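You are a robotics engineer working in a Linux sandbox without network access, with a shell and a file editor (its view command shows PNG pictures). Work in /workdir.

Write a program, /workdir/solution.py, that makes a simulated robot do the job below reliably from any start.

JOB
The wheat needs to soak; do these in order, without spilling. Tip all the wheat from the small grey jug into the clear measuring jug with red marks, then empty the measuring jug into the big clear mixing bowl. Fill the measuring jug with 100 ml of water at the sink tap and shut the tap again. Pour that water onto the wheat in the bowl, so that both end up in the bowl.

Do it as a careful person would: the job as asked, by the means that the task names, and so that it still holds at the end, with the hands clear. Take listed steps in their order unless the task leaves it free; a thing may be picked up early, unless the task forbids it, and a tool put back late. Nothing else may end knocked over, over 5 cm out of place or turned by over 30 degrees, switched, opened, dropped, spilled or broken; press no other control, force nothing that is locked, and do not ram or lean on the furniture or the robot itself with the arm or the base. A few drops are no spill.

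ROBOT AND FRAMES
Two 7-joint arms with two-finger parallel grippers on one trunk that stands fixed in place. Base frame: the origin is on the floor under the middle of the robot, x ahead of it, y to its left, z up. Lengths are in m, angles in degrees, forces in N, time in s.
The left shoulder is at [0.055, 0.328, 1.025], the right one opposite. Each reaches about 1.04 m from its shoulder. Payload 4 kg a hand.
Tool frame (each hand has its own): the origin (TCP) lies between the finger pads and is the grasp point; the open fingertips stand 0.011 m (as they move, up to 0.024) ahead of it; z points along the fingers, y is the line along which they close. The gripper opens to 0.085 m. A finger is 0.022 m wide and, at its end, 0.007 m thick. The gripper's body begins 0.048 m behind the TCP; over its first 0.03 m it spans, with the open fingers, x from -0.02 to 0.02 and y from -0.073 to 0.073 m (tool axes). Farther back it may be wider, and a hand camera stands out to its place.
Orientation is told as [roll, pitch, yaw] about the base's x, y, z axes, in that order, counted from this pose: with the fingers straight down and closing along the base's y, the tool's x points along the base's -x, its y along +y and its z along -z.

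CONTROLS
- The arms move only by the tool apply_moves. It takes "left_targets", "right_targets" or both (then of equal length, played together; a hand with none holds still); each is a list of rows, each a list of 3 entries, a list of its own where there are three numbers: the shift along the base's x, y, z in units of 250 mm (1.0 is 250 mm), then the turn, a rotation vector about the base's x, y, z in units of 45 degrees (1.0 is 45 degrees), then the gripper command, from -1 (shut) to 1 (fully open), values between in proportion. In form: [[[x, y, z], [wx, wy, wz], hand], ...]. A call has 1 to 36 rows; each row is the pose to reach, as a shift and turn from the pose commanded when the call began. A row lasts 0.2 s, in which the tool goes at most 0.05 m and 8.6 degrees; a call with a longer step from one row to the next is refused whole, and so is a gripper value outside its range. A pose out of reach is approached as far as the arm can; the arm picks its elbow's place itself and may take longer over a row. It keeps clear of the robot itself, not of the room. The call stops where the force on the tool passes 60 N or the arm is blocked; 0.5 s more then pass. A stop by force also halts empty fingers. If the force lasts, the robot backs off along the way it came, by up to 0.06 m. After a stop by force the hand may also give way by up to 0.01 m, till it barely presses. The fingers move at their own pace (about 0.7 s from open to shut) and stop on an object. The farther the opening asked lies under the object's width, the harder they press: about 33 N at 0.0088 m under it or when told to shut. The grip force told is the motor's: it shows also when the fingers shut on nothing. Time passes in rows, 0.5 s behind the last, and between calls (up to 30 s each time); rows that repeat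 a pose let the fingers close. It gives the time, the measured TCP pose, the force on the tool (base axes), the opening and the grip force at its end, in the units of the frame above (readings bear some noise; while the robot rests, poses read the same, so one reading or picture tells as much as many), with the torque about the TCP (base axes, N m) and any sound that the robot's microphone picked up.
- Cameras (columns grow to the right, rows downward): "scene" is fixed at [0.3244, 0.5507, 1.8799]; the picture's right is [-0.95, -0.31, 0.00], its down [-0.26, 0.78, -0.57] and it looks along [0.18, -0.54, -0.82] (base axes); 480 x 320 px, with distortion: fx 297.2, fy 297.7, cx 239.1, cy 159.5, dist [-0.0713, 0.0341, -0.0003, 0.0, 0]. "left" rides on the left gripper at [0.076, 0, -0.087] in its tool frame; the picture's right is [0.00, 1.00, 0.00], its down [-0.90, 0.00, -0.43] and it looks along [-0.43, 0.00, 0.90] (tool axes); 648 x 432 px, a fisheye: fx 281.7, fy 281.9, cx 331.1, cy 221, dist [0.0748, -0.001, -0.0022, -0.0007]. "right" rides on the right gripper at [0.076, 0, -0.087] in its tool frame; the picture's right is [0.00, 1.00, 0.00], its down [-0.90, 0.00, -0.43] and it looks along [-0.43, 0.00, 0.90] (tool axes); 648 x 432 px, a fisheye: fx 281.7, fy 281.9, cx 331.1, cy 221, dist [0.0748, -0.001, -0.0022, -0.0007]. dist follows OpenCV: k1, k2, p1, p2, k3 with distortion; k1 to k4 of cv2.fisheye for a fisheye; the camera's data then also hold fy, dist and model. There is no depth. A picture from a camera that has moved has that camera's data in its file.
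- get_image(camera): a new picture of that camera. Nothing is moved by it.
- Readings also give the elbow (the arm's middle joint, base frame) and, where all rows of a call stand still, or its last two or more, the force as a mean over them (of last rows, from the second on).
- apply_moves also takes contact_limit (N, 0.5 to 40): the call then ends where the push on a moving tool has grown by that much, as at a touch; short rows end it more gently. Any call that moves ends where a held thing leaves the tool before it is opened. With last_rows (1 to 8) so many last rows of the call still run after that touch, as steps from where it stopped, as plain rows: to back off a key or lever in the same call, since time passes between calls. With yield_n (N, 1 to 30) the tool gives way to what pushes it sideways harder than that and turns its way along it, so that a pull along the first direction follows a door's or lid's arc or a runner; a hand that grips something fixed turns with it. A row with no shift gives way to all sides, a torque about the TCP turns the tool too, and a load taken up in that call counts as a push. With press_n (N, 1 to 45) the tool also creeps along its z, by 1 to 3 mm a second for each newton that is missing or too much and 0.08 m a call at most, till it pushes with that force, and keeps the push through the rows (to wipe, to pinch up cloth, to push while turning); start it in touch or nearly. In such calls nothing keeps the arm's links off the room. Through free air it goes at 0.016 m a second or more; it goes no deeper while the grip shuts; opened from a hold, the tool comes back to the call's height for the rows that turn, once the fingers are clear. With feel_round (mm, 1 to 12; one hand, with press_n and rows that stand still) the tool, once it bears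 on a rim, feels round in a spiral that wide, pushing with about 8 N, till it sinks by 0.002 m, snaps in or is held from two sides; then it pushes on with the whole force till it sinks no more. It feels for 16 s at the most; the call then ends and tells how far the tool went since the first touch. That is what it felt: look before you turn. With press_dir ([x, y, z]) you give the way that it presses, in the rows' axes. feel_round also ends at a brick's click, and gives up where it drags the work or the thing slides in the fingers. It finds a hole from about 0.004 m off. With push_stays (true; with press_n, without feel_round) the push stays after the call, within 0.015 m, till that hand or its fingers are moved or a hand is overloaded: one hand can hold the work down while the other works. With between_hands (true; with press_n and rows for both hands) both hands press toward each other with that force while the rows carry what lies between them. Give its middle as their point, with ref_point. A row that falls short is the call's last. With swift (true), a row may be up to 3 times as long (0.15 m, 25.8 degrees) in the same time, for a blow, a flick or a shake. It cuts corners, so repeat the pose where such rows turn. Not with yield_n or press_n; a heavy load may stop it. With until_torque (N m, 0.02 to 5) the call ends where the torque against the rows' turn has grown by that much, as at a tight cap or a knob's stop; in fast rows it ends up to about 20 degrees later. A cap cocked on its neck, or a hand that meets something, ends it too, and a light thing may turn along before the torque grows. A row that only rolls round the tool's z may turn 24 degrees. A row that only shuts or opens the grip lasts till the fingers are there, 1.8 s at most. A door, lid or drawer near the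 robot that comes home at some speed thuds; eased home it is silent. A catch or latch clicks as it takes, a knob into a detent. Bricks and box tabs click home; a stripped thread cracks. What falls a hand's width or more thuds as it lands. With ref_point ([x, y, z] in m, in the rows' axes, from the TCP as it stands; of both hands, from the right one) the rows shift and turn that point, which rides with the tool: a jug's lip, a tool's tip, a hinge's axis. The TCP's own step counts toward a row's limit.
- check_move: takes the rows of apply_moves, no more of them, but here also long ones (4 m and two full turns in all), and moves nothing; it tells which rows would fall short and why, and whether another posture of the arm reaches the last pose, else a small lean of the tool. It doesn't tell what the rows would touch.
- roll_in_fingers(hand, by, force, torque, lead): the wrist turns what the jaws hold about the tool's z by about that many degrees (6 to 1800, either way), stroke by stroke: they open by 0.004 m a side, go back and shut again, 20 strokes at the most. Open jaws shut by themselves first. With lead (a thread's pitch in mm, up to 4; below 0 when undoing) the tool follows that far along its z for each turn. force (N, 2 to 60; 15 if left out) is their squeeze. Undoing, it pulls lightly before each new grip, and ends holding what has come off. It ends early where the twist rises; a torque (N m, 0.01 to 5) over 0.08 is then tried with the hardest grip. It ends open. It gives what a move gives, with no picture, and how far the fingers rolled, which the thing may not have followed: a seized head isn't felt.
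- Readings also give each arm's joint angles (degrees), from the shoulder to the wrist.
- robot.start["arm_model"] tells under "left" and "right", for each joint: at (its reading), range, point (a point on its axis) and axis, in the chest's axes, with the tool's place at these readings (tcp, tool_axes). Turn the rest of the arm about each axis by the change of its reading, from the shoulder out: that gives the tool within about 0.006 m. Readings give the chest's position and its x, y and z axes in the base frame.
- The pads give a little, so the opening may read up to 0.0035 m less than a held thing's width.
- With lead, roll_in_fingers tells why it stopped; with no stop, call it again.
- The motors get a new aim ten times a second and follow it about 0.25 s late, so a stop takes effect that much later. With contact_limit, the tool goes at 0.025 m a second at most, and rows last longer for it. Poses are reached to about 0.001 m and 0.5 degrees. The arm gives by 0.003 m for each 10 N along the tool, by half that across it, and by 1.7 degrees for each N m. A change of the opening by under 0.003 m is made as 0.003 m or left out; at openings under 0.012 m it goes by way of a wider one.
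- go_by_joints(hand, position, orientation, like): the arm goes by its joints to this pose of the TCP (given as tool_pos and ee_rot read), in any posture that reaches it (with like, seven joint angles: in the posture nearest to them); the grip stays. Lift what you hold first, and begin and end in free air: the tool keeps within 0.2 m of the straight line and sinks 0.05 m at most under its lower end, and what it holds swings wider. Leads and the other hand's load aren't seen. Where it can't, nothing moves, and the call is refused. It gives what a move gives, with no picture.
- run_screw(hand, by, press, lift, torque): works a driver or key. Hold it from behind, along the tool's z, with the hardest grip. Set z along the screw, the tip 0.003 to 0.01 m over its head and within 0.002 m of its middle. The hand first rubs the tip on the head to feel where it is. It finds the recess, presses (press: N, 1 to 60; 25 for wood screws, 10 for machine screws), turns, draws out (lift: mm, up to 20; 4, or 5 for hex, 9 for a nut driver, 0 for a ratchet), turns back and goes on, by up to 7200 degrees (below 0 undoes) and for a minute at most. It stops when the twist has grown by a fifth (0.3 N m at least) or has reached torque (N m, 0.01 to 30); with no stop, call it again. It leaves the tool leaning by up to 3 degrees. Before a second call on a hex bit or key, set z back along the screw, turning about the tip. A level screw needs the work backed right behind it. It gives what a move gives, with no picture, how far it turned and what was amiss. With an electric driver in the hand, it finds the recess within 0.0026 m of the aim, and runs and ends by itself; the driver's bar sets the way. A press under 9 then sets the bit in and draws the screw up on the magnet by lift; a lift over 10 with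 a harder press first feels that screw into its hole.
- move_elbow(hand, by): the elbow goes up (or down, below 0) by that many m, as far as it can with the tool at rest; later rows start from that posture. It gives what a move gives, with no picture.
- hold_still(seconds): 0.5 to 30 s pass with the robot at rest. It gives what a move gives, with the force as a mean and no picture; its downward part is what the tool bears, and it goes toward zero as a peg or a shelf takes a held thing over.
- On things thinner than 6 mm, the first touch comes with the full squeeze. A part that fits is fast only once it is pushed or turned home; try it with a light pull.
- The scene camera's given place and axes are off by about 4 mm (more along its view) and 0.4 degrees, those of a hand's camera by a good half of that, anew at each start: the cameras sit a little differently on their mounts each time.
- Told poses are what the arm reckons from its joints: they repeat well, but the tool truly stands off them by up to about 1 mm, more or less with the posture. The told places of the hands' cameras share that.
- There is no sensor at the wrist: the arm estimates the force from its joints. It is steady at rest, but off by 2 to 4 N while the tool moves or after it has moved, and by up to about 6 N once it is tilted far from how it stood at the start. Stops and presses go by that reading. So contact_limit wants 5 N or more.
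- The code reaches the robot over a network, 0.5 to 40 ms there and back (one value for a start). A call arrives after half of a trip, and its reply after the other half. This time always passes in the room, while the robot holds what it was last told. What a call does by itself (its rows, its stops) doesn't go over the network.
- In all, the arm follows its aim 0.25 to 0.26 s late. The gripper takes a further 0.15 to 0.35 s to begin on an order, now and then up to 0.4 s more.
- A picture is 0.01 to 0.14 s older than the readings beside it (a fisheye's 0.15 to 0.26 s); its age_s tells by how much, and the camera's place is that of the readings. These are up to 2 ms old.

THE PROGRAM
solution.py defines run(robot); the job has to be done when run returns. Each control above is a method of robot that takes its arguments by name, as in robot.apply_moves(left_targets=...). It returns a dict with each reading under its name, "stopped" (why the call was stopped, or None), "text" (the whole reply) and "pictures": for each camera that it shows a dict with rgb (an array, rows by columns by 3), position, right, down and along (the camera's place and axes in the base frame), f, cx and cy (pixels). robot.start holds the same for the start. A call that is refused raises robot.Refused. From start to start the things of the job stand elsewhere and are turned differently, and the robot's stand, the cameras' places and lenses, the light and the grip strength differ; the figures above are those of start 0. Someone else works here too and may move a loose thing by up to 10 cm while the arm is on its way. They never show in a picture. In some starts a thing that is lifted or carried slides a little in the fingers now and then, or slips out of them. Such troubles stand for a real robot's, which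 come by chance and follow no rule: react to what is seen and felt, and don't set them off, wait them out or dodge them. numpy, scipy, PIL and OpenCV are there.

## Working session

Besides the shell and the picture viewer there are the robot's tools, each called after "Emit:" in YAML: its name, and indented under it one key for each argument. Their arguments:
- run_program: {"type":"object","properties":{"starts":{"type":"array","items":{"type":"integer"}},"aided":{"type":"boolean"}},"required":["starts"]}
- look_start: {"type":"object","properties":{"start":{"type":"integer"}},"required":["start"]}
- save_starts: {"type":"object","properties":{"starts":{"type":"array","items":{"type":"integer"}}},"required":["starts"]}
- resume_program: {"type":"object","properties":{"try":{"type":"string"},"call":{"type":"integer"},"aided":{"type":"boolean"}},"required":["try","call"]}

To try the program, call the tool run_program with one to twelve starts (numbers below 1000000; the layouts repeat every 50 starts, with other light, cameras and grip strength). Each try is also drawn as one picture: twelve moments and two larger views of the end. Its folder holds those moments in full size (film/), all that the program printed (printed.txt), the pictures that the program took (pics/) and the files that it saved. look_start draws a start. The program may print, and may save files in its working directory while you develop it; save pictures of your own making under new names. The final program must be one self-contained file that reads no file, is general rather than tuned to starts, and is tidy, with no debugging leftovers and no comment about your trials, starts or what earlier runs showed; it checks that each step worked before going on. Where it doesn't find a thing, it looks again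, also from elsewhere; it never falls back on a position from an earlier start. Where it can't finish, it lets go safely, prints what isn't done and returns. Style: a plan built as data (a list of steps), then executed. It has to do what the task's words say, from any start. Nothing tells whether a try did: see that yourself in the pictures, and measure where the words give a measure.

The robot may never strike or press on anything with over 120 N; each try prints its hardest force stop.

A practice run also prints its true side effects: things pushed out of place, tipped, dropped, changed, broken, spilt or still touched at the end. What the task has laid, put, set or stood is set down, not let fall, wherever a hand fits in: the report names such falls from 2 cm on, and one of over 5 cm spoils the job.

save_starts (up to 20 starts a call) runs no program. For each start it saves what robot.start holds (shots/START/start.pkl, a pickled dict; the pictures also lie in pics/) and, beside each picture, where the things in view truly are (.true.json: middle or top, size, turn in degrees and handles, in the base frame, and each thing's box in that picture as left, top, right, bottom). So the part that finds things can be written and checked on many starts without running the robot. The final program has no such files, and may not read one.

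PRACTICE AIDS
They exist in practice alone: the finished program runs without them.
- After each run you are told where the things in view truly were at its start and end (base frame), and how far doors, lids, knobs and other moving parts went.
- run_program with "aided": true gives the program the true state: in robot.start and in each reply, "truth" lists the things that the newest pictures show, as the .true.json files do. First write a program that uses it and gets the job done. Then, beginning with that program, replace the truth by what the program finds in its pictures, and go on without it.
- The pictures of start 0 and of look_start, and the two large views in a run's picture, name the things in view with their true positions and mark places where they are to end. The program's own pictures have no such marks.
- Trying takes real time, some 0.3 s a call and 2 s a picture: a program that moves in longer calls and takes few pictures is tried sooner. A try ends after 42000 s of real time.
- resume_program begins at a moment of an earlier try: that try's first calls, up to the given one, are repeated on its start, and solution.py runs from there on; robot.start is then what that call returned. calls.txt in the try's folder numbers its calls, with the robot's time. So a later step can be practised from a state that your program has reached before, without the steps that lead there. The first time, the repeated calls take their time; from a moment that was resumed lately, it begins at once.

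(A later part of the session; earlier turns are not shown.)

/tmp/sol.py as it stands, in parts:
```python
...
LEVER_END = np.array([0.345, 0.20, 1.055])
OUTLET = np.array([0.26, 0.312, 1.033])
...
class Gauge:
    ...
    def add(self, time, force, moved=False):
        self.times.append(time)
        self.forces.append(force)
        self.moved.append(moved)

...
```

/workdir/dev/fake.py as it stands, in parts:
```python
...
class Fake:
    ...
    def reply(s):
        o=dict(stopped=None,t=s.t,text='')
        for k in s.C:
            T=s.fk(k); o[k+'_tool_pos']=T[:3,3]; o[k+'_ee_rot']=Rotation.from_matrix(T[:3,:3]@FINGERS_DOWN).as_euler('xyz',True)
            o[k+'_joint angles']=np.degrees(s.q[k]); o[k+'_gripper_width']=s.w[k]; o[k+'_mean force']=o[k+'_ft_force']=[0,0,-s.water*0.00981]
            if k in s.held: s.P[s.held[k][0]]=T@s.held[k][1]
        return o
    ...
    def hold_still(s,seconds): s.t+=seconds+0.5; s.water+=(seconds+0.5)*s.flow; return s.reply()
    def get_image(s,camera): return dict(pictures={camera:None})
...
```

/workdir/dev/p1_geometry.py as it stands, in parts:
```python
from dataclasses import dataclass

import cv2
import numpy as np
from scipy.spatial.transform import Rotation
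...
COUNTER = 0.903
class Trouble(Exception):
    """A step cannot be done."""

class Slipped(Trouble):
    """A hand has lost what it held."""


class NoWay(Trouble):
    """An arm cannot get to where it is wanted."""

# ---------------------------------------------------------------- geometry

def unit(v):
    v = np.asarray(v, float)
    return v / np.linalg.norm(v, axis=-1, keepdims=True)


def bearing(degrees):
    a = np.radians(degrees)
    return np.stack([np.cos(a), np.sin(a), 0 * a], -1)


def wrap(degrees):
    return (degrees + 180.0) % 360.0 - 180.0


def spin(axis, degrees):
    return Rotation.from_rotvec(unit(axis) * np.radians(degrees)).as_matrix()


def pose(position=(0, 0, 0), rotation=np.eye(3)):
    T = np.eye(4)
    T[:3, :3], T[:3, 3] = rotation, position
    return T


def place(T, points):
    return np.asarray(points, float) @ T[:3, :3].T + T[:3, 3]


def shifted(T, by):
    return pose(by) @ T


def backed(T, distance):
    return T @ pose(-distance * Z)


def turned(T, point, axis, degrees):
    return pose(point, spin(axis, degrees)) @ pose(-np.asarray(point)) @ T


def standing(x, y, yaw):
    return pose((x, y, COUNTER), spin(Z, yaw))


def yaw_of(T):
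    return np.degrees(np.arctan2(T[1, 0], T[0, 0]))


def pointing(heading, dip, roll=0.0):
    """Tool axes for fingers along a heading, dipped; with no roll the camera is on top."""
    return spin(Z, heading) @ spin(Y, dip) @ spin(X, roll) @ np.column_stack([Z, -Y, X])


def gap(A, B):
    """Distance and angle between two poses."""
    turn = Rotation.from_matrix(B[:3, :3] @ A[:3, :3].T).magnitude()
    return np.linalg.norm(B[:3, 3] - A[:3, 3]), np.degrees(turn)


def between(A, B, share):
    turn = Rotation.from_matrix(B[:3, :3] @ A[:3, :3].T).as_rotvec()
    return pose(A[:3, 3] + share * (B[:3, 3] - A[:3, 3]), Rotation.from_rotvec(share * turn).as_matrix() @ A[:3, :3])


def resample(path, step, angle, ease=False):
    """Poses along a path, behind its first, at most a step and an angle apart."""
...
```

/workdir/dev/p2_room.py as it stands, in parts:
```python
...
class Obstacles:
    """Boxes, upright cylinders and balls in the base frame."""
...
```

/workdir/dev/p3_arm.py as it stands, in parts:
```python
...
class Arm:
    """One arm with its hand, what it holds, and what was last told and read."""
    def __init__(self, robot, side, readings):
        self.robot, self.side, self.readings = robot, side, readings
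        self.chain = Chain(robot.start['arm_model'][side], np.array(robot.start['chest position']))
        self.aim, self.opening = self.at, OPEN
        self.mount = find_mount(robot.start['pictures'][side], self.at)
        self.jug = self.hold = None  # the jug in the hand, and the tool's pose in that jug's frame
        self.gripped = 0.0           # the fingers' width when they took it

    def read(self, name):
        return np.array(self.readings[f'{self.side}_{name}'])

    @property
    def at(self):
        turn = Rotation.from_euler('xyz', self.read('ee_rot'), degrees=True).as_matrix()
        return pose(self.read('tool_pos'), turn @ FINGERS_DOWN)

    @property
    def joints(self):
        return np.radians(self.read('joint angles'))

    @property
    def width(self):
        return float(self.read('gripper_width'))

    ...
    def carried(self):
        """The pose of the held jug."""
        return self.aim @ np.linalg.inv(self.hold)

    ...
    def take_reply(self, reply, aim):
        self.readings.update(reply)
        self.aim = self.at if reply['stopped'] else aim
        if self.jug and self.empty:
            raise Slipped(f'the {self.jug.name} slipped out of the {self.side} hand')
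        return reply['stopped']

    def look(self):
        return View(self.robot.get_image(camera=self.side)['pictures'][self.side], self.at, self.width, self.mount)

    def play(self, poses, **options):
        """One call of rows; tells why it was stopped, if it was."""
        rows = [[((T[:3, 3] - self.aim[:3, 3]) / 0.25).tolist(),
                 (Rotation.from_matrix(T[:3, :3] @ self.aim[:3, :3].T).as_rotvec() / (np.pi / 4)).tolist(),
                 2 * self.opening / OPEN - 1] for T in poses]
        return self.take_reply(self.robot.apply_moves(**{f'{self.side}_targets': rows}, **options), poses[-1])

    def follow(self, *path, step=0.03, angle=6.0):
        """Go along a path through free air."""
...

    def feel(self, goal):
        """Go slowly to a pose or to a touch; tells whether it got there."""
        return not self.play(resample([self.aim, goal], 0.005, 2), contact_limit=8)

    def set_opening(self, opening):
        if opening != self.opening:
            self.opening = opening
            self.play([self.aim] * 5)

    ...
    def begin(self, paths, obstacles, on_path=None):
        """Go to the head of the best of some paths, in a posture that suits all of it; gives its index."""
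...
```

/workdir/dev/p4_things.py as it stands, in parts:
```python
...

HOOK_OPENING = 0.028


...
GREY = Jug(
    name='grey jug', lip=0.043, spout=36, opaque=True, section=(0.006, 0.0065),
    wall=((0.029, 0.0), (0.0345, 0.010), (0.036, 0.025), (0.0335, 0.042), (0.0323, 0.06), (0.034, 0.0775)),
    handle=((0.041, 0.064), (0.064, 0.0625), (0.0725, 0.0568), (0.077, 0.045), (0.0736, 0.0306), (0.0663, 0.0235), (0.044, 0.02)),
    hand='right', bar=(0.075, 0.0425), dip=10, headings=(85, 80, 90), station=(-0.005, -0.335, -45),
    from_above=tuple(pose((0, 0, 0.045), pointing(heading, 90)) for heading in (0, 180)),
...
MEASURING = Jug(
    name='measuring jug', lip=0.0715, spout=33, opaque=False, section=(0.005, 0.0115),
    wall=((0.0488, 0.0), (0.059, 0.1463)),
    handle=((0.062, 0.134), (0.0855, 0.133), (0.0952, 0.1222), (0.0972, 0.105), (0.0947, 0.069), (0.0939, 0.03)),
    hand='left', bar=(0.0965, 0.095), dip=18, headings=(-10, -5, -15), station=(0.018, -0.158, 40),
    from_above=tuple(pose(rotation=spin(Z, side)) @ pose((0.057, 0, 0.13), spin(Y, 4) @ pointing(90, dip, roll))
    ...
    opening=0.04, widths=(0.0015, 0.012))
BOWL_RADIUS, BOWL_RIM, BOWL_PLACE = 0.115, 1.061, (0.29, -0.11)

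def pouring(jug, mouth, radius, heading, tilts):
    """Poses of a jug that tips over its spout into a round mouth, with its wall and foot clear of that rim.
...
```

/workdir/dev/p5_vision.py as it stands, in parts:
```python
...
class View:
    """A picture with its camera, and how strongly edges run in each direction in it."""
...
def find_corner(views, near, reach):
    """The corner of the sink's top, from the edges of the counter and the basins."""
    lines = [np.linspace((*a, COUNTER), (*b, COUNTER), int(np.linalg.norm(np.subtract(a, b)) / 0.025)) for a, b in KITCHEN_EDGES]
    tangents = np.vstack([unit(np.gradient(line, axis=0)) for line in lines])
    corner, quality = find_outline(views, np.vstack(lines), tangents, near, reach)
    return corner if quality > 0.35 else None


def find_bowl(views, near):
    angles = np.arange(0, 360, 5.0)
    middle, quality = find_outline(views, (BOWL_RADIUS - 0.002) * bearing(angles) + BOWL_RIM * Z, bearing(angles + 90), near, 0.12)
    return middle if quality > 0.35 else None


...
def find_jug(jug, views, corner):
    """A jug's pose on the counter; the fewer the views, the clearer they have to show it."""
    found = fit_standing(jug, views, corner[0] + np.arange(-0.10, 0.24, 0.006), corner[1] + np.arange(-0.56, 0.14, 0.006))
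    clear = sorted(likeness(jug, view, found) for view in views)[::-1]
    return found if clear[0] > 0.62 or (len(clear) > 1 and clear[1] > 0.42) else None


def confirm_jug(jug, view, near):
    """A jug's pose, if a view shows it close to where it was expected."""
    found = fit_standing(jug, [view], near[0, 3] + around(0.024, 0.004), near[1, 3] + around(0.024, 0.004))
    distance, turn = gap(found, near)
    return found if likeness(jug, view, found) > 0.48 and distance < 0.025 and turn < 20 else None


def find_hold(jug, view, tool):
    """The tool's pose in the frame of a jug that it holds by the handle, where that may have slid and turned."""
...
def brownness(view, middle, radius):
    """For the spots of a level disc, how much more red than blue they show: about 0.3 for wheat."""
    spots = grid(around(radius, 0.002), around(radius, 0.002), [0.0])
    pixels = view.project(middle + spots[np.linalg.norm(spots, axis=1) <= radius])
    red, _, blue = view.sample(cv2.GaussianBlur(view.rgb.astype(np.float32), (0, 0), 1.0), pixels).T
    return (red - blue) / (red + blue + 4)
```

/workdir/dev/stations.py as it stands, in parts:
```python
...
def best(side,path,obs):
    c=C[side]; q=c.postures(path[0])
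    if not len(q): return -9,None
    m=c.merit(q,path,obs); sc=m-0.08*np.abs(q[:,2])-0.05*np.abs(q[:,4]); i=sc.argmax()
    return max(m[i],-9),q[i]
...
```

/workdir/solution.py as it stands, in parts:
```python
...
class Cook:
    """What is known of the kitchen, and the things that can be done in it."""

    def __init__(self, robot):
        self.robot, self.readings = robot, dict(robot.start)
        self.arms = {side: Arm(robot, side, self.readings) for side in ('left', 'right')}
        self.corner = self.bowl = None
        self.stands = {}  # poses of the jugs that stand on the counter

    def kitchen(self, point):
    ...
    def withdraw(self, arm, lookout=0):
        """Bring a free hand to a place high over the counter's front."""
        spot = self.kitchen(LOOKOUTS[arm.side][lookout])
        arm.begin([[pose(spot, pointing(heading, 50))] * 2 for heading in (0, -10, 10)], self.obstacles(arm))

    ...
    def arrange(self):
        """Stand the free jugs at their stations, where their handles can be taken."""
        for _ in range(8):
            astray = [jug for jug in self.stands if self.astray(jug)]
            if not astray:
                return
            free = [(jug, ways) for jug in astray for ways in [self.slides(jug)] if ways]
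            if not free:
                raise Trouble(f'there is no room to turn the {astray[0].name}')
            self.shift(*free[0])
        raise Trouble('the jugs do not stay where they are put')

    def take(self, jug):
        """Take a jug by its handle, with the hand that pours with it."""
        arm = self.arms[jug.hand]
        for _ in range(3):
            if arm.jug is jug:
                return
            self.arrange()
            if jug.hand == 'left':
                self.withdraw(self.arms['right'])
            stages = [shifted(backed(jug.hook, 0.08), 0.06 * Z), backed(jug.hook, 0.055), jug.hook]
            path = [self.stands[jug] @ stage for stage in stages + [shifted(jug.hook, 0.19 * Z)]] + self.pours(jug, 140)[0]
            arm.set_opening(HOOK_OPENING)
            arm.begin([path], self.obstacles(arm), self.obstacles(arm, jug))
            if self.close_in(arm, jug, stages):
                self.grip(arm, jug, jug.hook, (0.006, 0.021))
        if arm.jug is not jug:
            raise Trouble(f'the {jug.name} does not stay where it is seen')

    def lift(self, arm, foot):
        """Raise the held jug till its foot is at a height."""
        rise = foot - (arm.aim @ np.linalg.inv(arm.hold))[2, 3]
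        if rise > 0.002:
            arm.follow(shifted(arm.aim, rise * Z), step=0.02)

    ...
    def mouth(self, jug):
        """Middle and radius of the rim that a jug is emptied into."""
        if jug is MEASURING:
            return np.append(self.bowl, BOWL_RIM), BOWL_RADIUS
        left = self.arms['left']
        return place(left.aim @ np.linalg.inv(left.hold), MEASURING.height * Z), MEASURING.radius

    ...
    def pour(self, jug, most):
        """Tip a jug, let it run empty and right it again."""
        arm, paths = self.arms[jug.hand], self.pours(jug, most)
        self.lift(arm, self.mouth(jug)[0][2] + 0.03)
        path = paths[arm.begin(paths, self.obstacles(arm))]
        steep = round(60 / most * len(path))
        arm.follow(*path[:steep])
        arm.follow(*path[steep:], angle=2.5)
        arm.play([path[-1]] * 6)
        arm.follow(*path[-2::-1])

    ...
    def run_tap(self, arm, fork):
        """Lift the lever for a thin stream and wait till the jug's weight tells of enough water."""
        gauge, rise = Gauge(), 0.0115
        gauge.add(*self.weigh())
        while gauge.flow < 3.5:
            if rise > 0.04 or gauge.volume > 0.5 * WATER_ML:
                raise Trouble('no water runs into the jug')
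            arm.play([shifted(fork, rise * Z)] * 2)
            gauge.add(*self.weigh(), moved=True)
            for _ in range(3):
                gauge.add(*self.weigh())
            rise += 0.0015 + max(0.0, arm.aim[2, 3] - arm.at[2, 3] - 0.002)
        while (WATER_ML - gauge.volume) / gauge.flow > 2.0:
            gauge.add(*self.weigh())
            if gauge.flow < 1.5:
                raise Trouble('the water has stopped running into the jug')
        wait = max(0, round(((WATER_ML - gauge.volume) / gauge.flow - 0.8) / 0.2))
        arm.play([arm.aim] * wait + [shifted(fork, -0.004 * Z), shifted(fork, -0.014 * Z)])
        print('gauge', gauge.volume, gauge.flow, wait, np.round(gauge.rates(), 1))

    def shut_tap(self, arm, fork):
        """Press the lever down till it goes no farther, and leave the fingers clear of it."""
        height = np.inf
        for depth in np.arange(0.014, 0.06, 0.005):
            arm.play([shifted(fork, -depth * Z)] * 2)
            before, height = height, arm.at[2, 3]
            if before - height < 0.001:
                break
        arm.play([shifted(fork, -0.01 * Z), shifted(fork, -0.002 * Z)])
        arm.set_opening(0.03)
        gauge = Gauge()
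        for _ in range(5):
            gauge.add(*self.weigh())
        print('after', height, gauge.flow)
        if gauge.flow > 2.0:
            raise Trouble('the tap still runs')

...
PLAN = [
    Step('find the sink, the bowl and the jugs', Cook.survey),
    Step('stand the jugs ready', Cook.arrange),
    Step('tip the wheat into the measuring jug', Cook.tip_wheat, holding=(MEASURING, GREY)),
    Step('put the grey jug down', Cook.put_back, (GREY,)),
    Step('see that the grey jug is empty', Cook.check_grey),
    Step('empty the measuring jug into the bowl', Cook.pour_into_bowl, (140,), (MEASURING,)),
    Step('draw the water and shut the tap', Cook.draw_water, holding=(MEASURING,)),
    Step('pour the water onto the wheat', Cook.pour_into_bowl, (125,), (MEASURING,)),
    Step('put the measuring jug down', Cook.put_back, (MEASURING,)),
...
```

View /tmp/a.png

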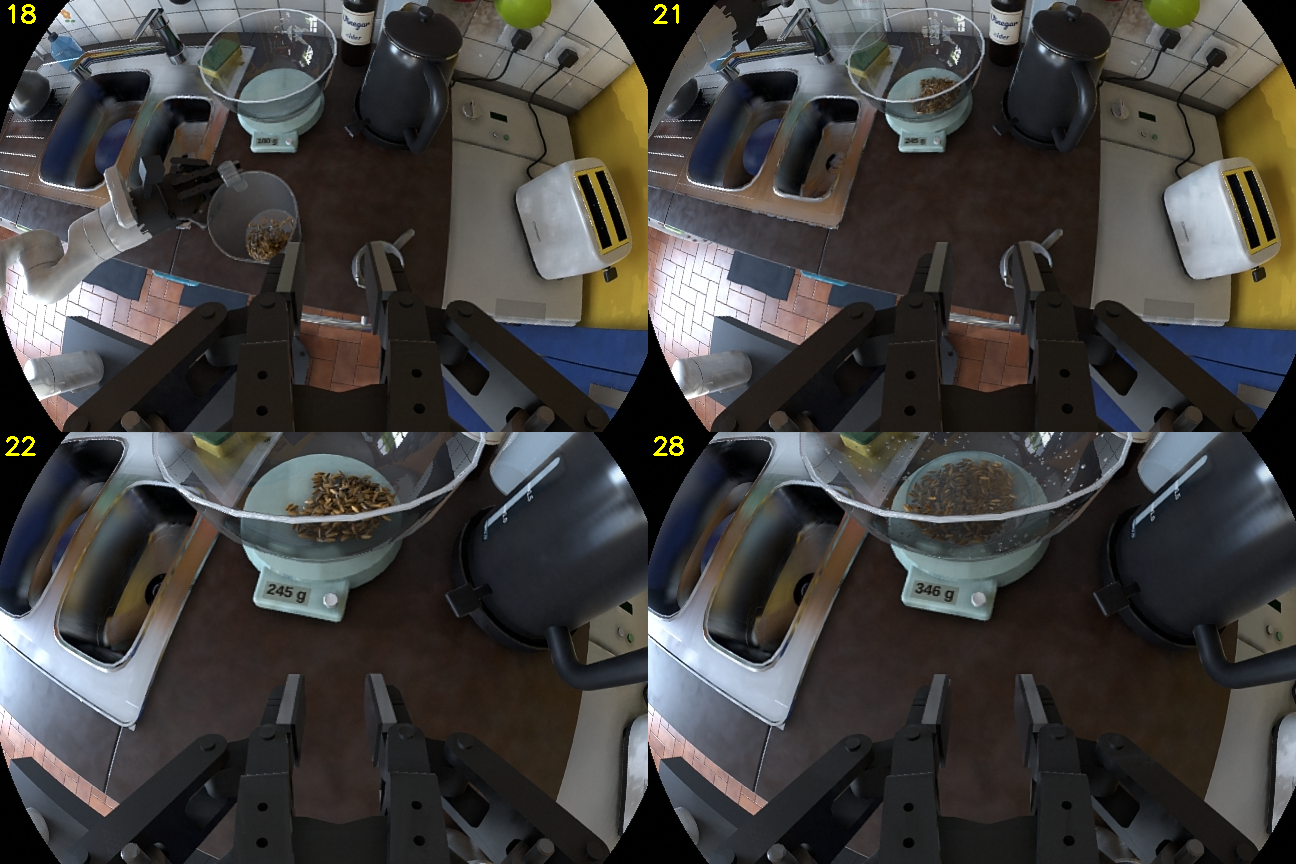

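```bash
cd /workdir; python - <<'E'
import re
p='dev/p3_arm.py'; s=open(p).read()
s=s.replace('''        self.gripped = 0.0           # the fingers' width when they took it
''','''        self.gripped = 0.0           # the fingers' width when they took it
        self.lost = None             # a jug that has slipped from them, with its last pose
        self.seen = None, None       # the time of the camera's last view, and that view
''')
s=s.replace('''    @property
    def empty(self):
        return self.jug is None or self.width < 0.45 * self.gripped

''','')
s=s.replace('''        if self.jug and self.empty:
            raise Slipped(f'the {self.jug.name} slipped out of the {self.side} hand')
        return reply['stopped']

    def look(self):
        return View(self.robot.get_image(camera=self.side)['pictures'][self.side], self.at, self.width, self.mount)
''','''        if self.jug and self.width < 0.45 * self.gripped:
            self.lost, self.jug = (self.jug, self.carried), None
            raise Trouble(f'the {self.lost[0].name} slipped out of the {self.side} hand')
        return reply['stopped']

    def look(self):
        if self.seen[0] != self.readings['t']:
            picture = self.robot.get_image(camera=self.side)['pictures'][self.side]
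            self.seen = self.readings['t'], View(picture, self.at, self.width, self.mount)
        return self.seen[1]

    def see_hold(self):
        """Measure how the jug lies in the fingers; tells whether it has slid."""
        found = find_hold(self.jug, self.look(), self.at)
        if found is None:
            return False
        (distance, turn), self.hold = gap(self.hold, found), found
        return distance > 0.005 or turn > 4

    def holds(self, point):
        """Tool poses in the held jug's frame that put a point of it right, and make up for all, half or none of its lean."""
        turns = [between(self.jug.hook, self.hold, share)[:3, :3] for share in (1, 0.5, 0)]
        return [pose(point - R @ place(np.linalg.inv(self.hold), point), R) for R in turns]
''')
s=s.replace('''    def feel(self, goal):
        """Go slowly to a pose or to a touch; tells whether it got there."""
        return not self.play(resample([self.aim, goal], 0.005, 2), contact_limit=8)
''','''    def retrace(self, path):
        """Go back to the head of a path, from wherever on it the hand is."""
        poses = [path[0]] + resample(path, 0.01, 5)
        nearest = np.argmin([np.dot(gap(T, self.aim), (200, 1)) for T in poses])
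        self.follow(*poses[nearest::-1], step=0.02)

    def feel(self, goal, step=0.005):
        """Go slowly to a pose or to a touch; tells whether it got there."""
        return not self.play(resample([self.aim, goal], step, 2), contact_limit=8)
''')
open(p,'w').write(s)
p='dev/p1_geometry.py'; s=open(p).read()
s=s.replace('''class Slipped(Trouble):
    """A hand has lost what it held."""


''','')
s=s.replace('''# ---------------------------------------------------------------- geometry
''','''def first_way(action, options, complaint):
    """Do something with the first of some options that the arm has a way for."""
    for option in options:
        try:
            return action(option)
        except NoWay:
            continue
    raise NoWay(complaint)


# ---------------------------------------------------------------- geometry
''')
open(p,'w').write(s)
E
cat > dev/p6_job.py <<'E'


# ---------------------------------------------------------------- the job

WATER_ML = 100.0
HOVER = 0.19  # height over the counter at which the fingers clear both jugs
LOOKOUTS = {  # kitchen frame: where the hands look down on the counter from
    'left': [(-0.06, 0.24, 1.27)],
    'right': [(-0.06, -0.28, 1.27), (-0.02, -0.12, 1.25), (-0.02, -0.40, 1.25), (-0.10, -0.20, 1.22)]}


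def approach(hook):
    """The poses by which the fingers come to a jug's handle."""
    return [shifted(backed(hook, 0.08), 0.06 * Z), backed(hook, 0.055), hook]


class Gauge:
    """The flow into the jug in a hand, from the growth of its weight while both arms rest."""

    def __init__(self, arm):
        self.arm, self.times, self.forces = arm, [], []

    def read(self, count=1):
        for _ in range(count):
            self.arm.take_reply(self.arm.robot.hold_still(seconds=0.5), self.arm.aim)
            self.times.append(self.arm.readings['t'])
            self.forces.append(self.arm.read('mean force'))

    @property
    def flow(self):
        """Millilitres a second. The force reading jumps now and then, so each stretch is fitted at its own level."""
        if len(self.times) < 3:
            return 0.0
        times, forces = np.array(self.times) - self.times[0], np.array(self.forces)
        grams = (forces[0, 2] - forces[:, 2]) / 0.00981
        rates = np.diff(grams) / np.diff(times)
        jumps = (np.linalg.norm(np.diff(forces[:, :2], axis=0), axis=1) > 0.1) | (np.abs(rates - np.median(rates)) > 5)
        if jumps.all():
            return 0.0
        stretch = np.append(0, np.cumsum(jumps))
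        return max(0.0, np.linalg.lstsq(np.column_stack([times, stretch[:, None] == np.unique(stretch)]), grams, rcond=None)[0][0])


class Cook:
    """What is known of the kitchen, and the things that can be done in it."""

    def __init__(self, robot):
        self.robot, self.readings = robot, dict(robot.start)
        self.arms = {side: Arm(robot, side, self.readings) for side in ('right', 'left')}
        self.right, self.left = self.arms.values()
        self.corner = self.bowl = None
        self.floor = None    # how brown the bowl's floor looked last
        self.stands = {}     # poses of the jugs that stand on the counter
        self.unsure = set()  # those of them that have to be searched for
        self.water = 0.0     # millilitres in the measuring jug

    def kitchen(self, point):
        return np.add(point, [*self.corner, 0])

    def station(self, jug):
        return standing(*(self.corner + jug.station[:2]), jug.station[2])

    def obstacles(self, arm, without=None):
        other = self.left if arm is self.right else self.right
        centres, radii = other.chain.balls(other.joints[None], other.load)
        balls = [np.column_stack([centres[0], radii])]
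        balls += [jug.balls(at) for jug, at in self.stands.items() if jug is not without]
        bowl = self.corner + BOWL_PLACE if self.bowl is None else self.bowl
        return Obstacles(self.corner, [(*bowl, BOWL_RADIUS, COUNTER, BOWL_RIM)], np.vstack(balls))

    def go(self, arm, poses):
        """Bring a hand to the one of some poses that suits its arm best."""
        arm.begin([[T, T] for T in poses], self.obstacles(arm))

    def withdraw(self, arm, lookout=0):
        """Bring a free hand to a place high over the counter's front."""
        spot = self.kitchen(LOOKOUTS[arm.side][lookout])
        if np.linalg.norm(arm.aim[:3, 3] - spot) > 0.015:
            self.go(arm, [pose(spot, pointing(heading, 50)) for heading in (0, -10, 10)])

    # ------------------------------------------------------------ looking

    def search(self, name, find):
        """What the free hands' cameras show of a thing, from as many lookouts as it takes."""
        views = []
        if not self.left.jug:
            self.withdraw(self.left)
        for lookout in range(len(LOOKOUTS['right'])):
            try:
                self.withdraw(self.right, lookout)
            except NoWay:
                continue
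            views += [arm.look() for arm in self.arms.values() if arm is self.right or not (views or arm.jug)]
            found = find(views)
            if found is not None:
                return found
        raise Trouble(f'the {name} is not to be seen in its place on the counter')

    def find_sink(self):
        views, corner = [], None
        for height in (1.21, 1.27, 1.33):
            views += [arm.look() for arm in self.arms.values()]
            corner = find_corner(views, (0.5, -0.04), 0.25)
            for arm in self.arms.values():
                arm.follow(shifted(arm.aim, (height - arm.aim[2, 3]) * Z))
            if corner is not None:
                self.corner = corner
                self.corner = self.search('sink', lambda views: find_corner(views, corner, 0.04))
                return
        raise Trouble('the sink is not to be seen')

    def see_bowl(self):
        near = self.corner + BOWL_PLACE if self.bowl is None else self.bowl
        self.bowl = self.search('bowl', lambda views: find_bowl(views, near))

    def bowl_floor(self):
        return brownness(self.right.look(), np.append(self.bowl, BOWL_FLOOR), 0.055)

    def locate(self, jug):
        self.unsure.add(jug)
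        self.stands[jug] = self.search(jug.name, lambda views: find_jug(jug, views, self.corner))
        self.unsure.discard(jug)

    def confirm(self, arm, jug):
        """Whether a hand's camera shows a jug standing about where it should."""
        found = confirm_jug(jug, arm.look(), self.stands[jug])
        if found is not None:
            self.stands[jug] = found
        return found is not None

    def find_things(self):
        self.see_bowl()
        self.floor = self.bowl_floor()
        for jug in (MEASURING, GREY):
            self.locate(jug)

    # ------------------------------------------------------------ taking and putting down

    def close_in(self, arm, jug, stages):
        """Go by poses in a jug's frame to the last of them, looking on the way; tells whether that went well."""
        for stage in stages[:-1]:
            arm.follow(self.stands[jug] @ stage, step=0.02)
            if not self.confirm(arm, jug):
                return False
        arm.follow(self.stands[jug] @ stages[-2])
        return arm.feel(self.stands[jug] @ stages[-1])

    def grip(self, arm, jug, stages, widths):
        """Close in on a jug and grip it. Where that fails, back out and search for it anew."""
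        opening = arm.opening
        try:
            if self.close_in(arm, jug, stages):
                arm.set_opening(0.0)
                if widths[0] < arm.width < widths[1]:
                    arm.jug, arm.hold, arm.gripped = jug, stages[-1], arm.width
                    del self.stands[jug]
                    return True
        finally:
            if not arm.jug:
                arm.set_opening(opening)
                arm.retrace([self.stands[jug] @ stage for stage in stages])
        self.locate(jug)
        return False

    def let_go(self, arm, opening):
        at = arm.carried
        self.stands[arm.jug], arm.jug = standing(*at[:2, 3], yaw_of(at)), None
        arm.set_opening(opening)

    def lower(self, arm):
        """Lower the held jug till the counter bears it."""
        down = shifted(arm.aim, (COUNTER - arm.carried[2, 3]) * Z)
        if arm.aim[2, 3] > down[2, 3] + 0.03:
            arm.follow(shifted(down, 0.025 * Z), step=0.02)
        arm.feel(shifted(down, -0.015 * Z), step=0.0025)

    def lift(self, arm, foot):
        """Raise the held jug till its foot is at a height."""
        if foot > arm.carried[2, 3] + 0.002:
            arm.follow(shifted(arm.aim, (foot - arm.carried[2, 3]) * Z), step=0.02)

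    def is_free(self, jug, poses):
        """Whether a jug is over the counter and clear of all else at some poses, or no closer than it stands now."""
        balls = np.array([jug.balls(shifted(T, 0.015 * Z)) for T in [self.stands.get(jug, poses[0]), *poses]])
        free = (self.obstacles(self.arms[jug.hand] if jug not in self.stands else self.right, jug).distance(balls[..., :3]) - balls[..., 3]).min(1)
        least = min(0.01, free[0] - 0.001) if jug in self.stands else 0.01
        return free.min() > least and min(T[0, 3] for T in poses) > self.corner[0] - 0.09

    def slides(self, jug, goal):
        """Clear ways over the counter from where a jug stands to a pose: the short way round, and maybe the long one."""
        start, share = self.stands[jug], np.linspace(0, 1, 13)
        early, late = np.minimum(2 * share, 1), np.maximum(2 * share - 1, 0)
        by, ways = wrap(yaw_of(goal) - yaw_of(start)), []
        for turn in [by] + [by - 360 * np.sign(by)] * int(abs(by) > 110):
            options = ([standing(*(start[:2, 3] + m * (goal[:2, 3] - start[:2, 3]) + (bulge * np.sin(np.pi * m), 0)), yaw_of(start) + turn * t)
                        for m, t in zip(moves, turns)]
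                       for bulge in (0, 0.05, -0.05, 0.1, -0.1) for moves, turns in ((share, share), (early, late), (late, early)))
            ways += islice((way for way in options if self.is_free(jug, way)), 1)
        return ways

    def shift(self, jug, goal):
        """Take a jug from above with the right hand and stand it at another pose."""
        arm, start, ways = self.right, self.stands[jug], self.slides(jug, goal)
        plans = [([backed(hold, (hold[2, 3] - z) / hold[2, 2]) for z in (HOVER, jug.height + 0.03)] + [hold],
                  [shifted(T @ hold, 0.015 * Z) for T in way]) for hold in jug.from_above for way in ways]
        paths = [[start @ stage for stage in stages] + way + [goal @ stages[0]] for stages, way in plans]
        arm.set_opening(jug.opening)
        stages, way = plans[arm.begin(paths, self.obstacles(arm), self.obstacles(arm, jug))]
        if not self.grip(arm, jug, stages, jug.widths):
            return
        try:
            arm.follow(shifted(arm.aim, 0.015 * Z), step=0.01)
            arm.follow(*way[1:], step=0.02)
        finally:
            if arm.jug:
                self.lower(arm)
                self.let_go(arm, jug.opening)
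                arm.follow(*[self.stands[jug] @ stage for stage in stages[1::-1]], step=0.02)
        if not self.confirm(arm, jug):
            self.locate(jug)

    def moves(self, astray):
        """Where to stand which jug next: at its station, else turned half the way, else the other one aside."""
        for jug in astray:
            yield jug, self.station(jug)
        for jug in astray:
            at, goal = self.stands[jug], self.station(jug)
            if gap(at, goal)[1] > 40:
                half = between(at, goal, 0.5)
                yield from ((jug, pose(T[:3, 3], half[:3, :3])) for T in (goal, half, at))
        for jug, at in self.stands.items():
            others = [T for other, T in self.stands.items() if other is not jug]
            for T in others:
                away = unit(at[:3, 3] - T[:3, 3])
                yield from ((jug, shifted(at, 0.09 * spin(Z, turn) @ away)) for turn in (0, 45, -45, 90, -90))

    def arrange(self):
        """Stand the free jugs at their stations, where their handles can be taken."""
        for _ in range(10):
            offs = {jug: gap(at, self.station(jug)) for jug, at in self.stands.items()}
            astray = [jug for jug, (distance, turn) in offs.items() if distance > 0.02 or turn > 14]
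            if not astray:
                return
            if not self.left.jug:
                self.withdraw(self.left)
            first_way(lambda move: self.shift(*move), self.moves(astray), f'there is no way to turn the {astray[0].name}')
        raise Trouble('the jugs do not stay where they are put')

    def take(self, jug):
        """Take a jug by its handle, with the hand that pours with it."""
        arm = self.arms[jug.hand]
        for height in (0, 0, 0.002, -0.002):
            if arm.jug:
                return
            self.arrange()
            if arm is self.left:
                self.withdraw(self.right)
            stages = approach(shifted(jug.hook, height * Z))
            path = [self.stands[jug] @ stage for stage in stages + [shifted(jug.hook, 0.19 * Z)]]
            arm.set_opening(HOOK_OPENING)
            arm.begin([path + [T @ jug.hook for T in self.pours(jug, 140)[0]]], self.obstacles(arm), self.obstacles(arm, jug))
            if self.grip(arm, jug, stages, HOOK_WIDTHS):
                arm.see_hold()
                distance, turn = gap(arm.hold, stages[-1])
                if distance > 0.014 or turn > 12:
                    self.put_back(jug)
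        if not arm.jug:
            raise Trouble(f'the {arm.side} hand does not get hold of the {jug.name}')

    def carry(self, arm, paths, point):
        """Bring the held jug to the head of one of some paths for it, above all a point of it; gives the hand's path."""
        def set_out(hold):
            ways = [[T @ hold for T in path] for path in paths]
            return ways[arm.begin(ways, self.obstacles(arm))]

        for _ in range(3):
            way = first_way(set_out, arm.holds(np.array(point)), f'there is no clear way to carry the {arm.jug.name}')
            if not arm.see_hold():
                break
        return way

    def put_back(self, jug):
        """Stand a jug that is held by its handle at its station, or else near that, and take the hand away."""
        arm = self.arms[jug.hand]
        if abs(arm.carried[2, 3] - COUNTER) > 0.015:
            self.lift(arm, COUNTER + 0.17)
            arm.see_hold()
            spots = [shifted(self.station(jug), aside * Y) for aside in (0, 0.05, -0.05, 0.1, -0.1)]
            paths = ([shifted(at, 0.17 * Z)] + [at @ T @ np.linalg.inv(jug.hook) for T in approach(jug.hook)[::-1]]
                     for at in spots if self.is_free(jug, [at]))
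            first_way(lambda path: self.carry(arm, [path], (0, 0, 0)), paths, f'there is no room for the {jug.name}')
            self.lower(arm)
        self.let_go(arm, HOOK_OPENING)
        arm.follow(*approach(arm.aim)[1::-1], step=0.015)
        if not self.confirm(arm, jug):
            self.locate(jug)

    def tidy(self):
        """Put down what the hands hold, take them away, and search for what has slipped from them."""
        if self.corner is None:
            return
        for arm in self.arms.values():
            if arm.jug:
                self.put_back(arm.jug)
            if arm.lost:
                (jug, at), arm.lost = arm.lost, None
                self.stands[jug] = standing(*at[:2, 3], yaw_of(at))
                self.unsure.add(jug)
                arm.set_opening(HOOK_OPENING)
                arm.follow(*approach(arm.aim)[1::-1], step=0.015)
        for arm in self.arms.values():
            self.withdraw(arm)
        for jug in list(self.unsure):
            self.locate(jug)

    # ------------------------------------------------------------ pouring

    def mouth(self, jug):
        """Middle and radius of the rim that a jug is emptied into."""
        if jug is MEASURING:
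            return np.append(self.bowl, BOWL_RIM), BOWL_RADIUS
        return place(self.left.carried, MEASURING.height * Z), MEASURING.radius

    def pours(self, jug, most):
        """A jug's paths for tipping by so many degrees."""
        return [pouring(jug, *self.mouth(jug), heading, np.linspace(0, most, 16)) for heading in jug.headings]

    def pour(self, jug, most):
        """Tip a jug, let it run empty and right it again."""
        arm = self.arms[jug.hand]
        self.lift(arm, self.mouth(jug)[0][2] + 0.03)
        for _ in range(3):
            aimed_at = self.mouth(jug)[0]
            path = self.carry(arm, self.pours(jug, most), (-jug.lip, 0, jug.height))
            if jug is MEASURING:
                self.see_bowl()
            if np.linalg.norm(self.mouth(jug)[0] - aimed_at) < 0.015:
                break
        steep = round(60 / most * len(path))
        try:
            arm.follow(*path[:steep])
            arm.follow(*path[steep:], angle=2.5)
            arm.play([path[-1]] * 6)
        finally:
            if arm.jug:
                arm.retrace(path)

    def tip_wheat(self):
        self.pour(GREY, 150)
        self.put_back(GREY)

    def grey_is_empty(self):
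        at = self.stands[GREY]
        self.go(self.right, [pose(place(at, HOVER * Z) - 0.04 * bearing(heading), pointing(heading, 65)) for heading in (0, 30, -30)])
        floor = brownness(self.right.look(), place(at, 0.006 * Z), 0.02)
        self.withdraw(self.right)
        if np.mean(floor > 0.35) > 0.2:
            raise Trouble('wheat is left in the grey jug')

    def look_into_bowl(self):
        spot = np.append(self.bowl + (-0.19, -0.08), BOWL_RIM + 0.01)
        self.go(self.right, [pose(spot, pointing(heading, 45)) for heading in (20, 35)])
        floor = self.bowl_floor()
        self.withdraw(self.right)
        return floor

    def wheat_is_in_bowl(self):
        floor = self.look_into_bowl()
        if np.percentile(floor, 90) < np.percentile(self.floor, 90) + 0.1:
            raise Trouble('no wheat is to be seen in the bowl')
        self.floor = floor

    def water_is_in_bowl(self):
        if np.abs(self.look_into_bowl() - self.floor).mean() < 0.03:
            raise Trouble('no water is to be seen on the wheat')

    # ------------------------------------------------------------ the tap

    def draw_water(self):
        """Hold the measuring jug under the spout while the right hand works the tap."""
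        spots = [OUTLET * (1, 1, 0) + offset for offset in ((-0.13, 0.033, 1.0), (-0.13, 0.033, 0.85), (-0.005, 0.005, 0.85))]
        self.lift(self.left, COUNTER + 0.17)
        path = self.carry(self.left, [[pose(self.kitchen(spot), spin(Z, yaw)) for spot in spots] for yaw in (65, 72, 80)],
                          MEASURING.height * Z)
        try:
            self.left.follow(path[1], step=0.02)
            self.left.follow(path[2], step=0.015)
            self.work_tap(self.right)
        finally:
            self.left.retrace(path)

    def lever(self, pinch, degrees):
        return turned(pinch, self.kitchen(LEVER_PIVOT), Y, degrees)

    def work_tap(self, arm):
        """Pinch the tap's lever, let the water run, shut it, and see that it is shut."""
        pinches = [backed(pose(self.kitchen(LEVER_END), pointing(heading, 0, 90)), 0.002) for heading in (15, 22)]
        paths = [[backed(self.lever(T, -1), 0.10), self.lever(T, -1)] for T in pinches]
        arm.set_opening(0.03)
        index = arm.begin(paths, self.obstacles(arm))
        try:
            if not arm.feel(paths[index][1]):
                raise Trouble("the fingers do not get round the tap's lever")
            arm.set_opening(0.0)
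            if not 0.006 < arm.width < 0.013:
                raise Trouble("the fingers did not get hold of the tap's lever")
            shut = arm.at[2, 3]
            try:
                self.run_tap(arm, pinches[index])
            finally:
                self.shut_tap(arm, pinches[index], shut)
            gauge = Gauge(self.left)
            gauge.read(5)
            if gauge.flow > 2.5:
                raise Trouble('the tap still runs')
        finally:
            arm.set_opening(0.03)
            arm.retrace(paths[index])
            self.withdraw(arm)

    def run_tap(self, arm, pinch):
        """Raise the lever for a thin stream, and lower it when flow and time make up the measure."""
        for degrees in np.arange(3.5, 10, 1.5):
            if self.water > WATER_ML - 3:
                return
            gauge, since = Gauge(self.left), self.readings['t']

            def time_left():
                return (WATER_ML - self.water) / max(gauge.flow, 0.1) - (self.readings['t'] - since)

            try:
                arm.play([self.lever(pinch, degrees)] * 2)
                while time_left() > 1.3 and (gauge.flow > 2.5 or len(gauge.times) < 6):
                    gauge.read()
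                if time_left() <= 1.3:
                    since += 0.9
                    arm.play([arm.aim] * max(0, round((time_left() - 0.9) / 0.2)) + [self.lever(pinch, -2)] * 2)
                    return
            finally:
                self.water += gauge.flow * (self.readings['t'] - since)
        raise Trouble('no water runs into the jug')

    def shut_tap(self, arm, pinch, height):
        """Press the lever down till it is as low as it was, and open the fingers."""
        for degrees in (-2.5, -4, -6):
            arm.play([self.lever(pinch, degrees)] * 2)
            if arm.at[2, 3] < height + 0.0004:
                break
        arm.play([self.lever(pinch, -1)] * 2)
        arm.set_opening(0.03)

    def jug_is_filled(self):
        if abs(self.water - WATER_ML) > 8:
            raise Trouble(f'the measuring jug holds about {self.water:.0f} ml')

    # ------------------------------------------------------------ steps

    def carry_out(self, step):
        """Do a step and check it, trying afresh after trouble; tells whether it is done."""
        for attempt in range(3):
            try:
                if attempt:
                    self.tidy()
                for jug in step.holding:
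                    self.take(jug)
                step.action(self, *step.arguments)
                if step.check:
                    step.check(self)
                return True
            except (Trouble, self.robot.Refused) as trouble:
                print(f'trouble ({step.what}): {trouble}')
        return False


@dataclass(frozen=True)
class Step:
    what: str
    action: Callable
    arguments: tuple = ()
    holding: tuple = ()     # the jugs that have to be in the hands for it
    check: Callable = None  # where the action does not check itself


CLEAR_UP = Step('put the jugs down and take the hands away', Cook.tidy)
PLAN = [
    Step('find the sink', Cook.find_sink),
    Step('find the bowl and the jugs', Cook.find_things),
    Step('stand the jugs ready', Cook.arrange),
    Step('tip the wheat into the measuring jug', Cook.tip_wheat, (), (MEASURING, GREY), Cook.grey_is_empty),
    Step('empty the measuring jug into the bowl', Cook.pour, (MEASURING, 140), (MEASURING,), Cook.wheat_is_in_bowl),
    Step('draw the water and shut the tap', Cook.draw_water, (), (MEASURING,), Cook.jug_is_filled),
    Step('pour the water onto the wheat', Cook.pour, (MEASURING, 125), (MEASURING,), Cook.water_is_in_bowl),
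    CLEAR_UP,
]


def run(robot):
    cook = Cook(robot)
    for index, step in enumerate(PLAN):
        if not cook.carry_out(step):
            cleared = cook.carry_out(CLEAR_UP)
            print('not done:', '; '.join(rest.what for rest in PLAN[index:] if not (cleared and rest is CLEAR_UP)))
            return
        print('done:', step.what)
E
python - <<'E'
p='/workdir/dev/p1_geometry.py'; s=open(p).read()
s=s.replace('from dataclasses import dataclass\n','from dataclasses import dataclass\nfrom itertools import islice\nfrom typing import Callable\n')
open(p,'w').write(s)
p='/workdir/dev/p4_things.py'; s=open(p).read()
s=s.replace('HOOK_OPENING = 0.028\n','HOOK_OPENING, HOOK_WIDTHS = 0.028, (0.006, 0.021)  # of the fingers before and in a grip on a handle\n')
s=s.replace('BOWL_RADIUS, BOWL_RIM, BOWL_PLACE = 0.115, 1.061, (0.29, -0.11)','BOWL_RADIUS, BOWL_RIM, BOWL_FLOOR = 0.115, 1.061, 0.94\nBOWL_PLACE = (0.29, -0.11)  # the scale, in the kitchen\'s frame')
open(p,'w').write(s)
E
```

```text
(no output)
```

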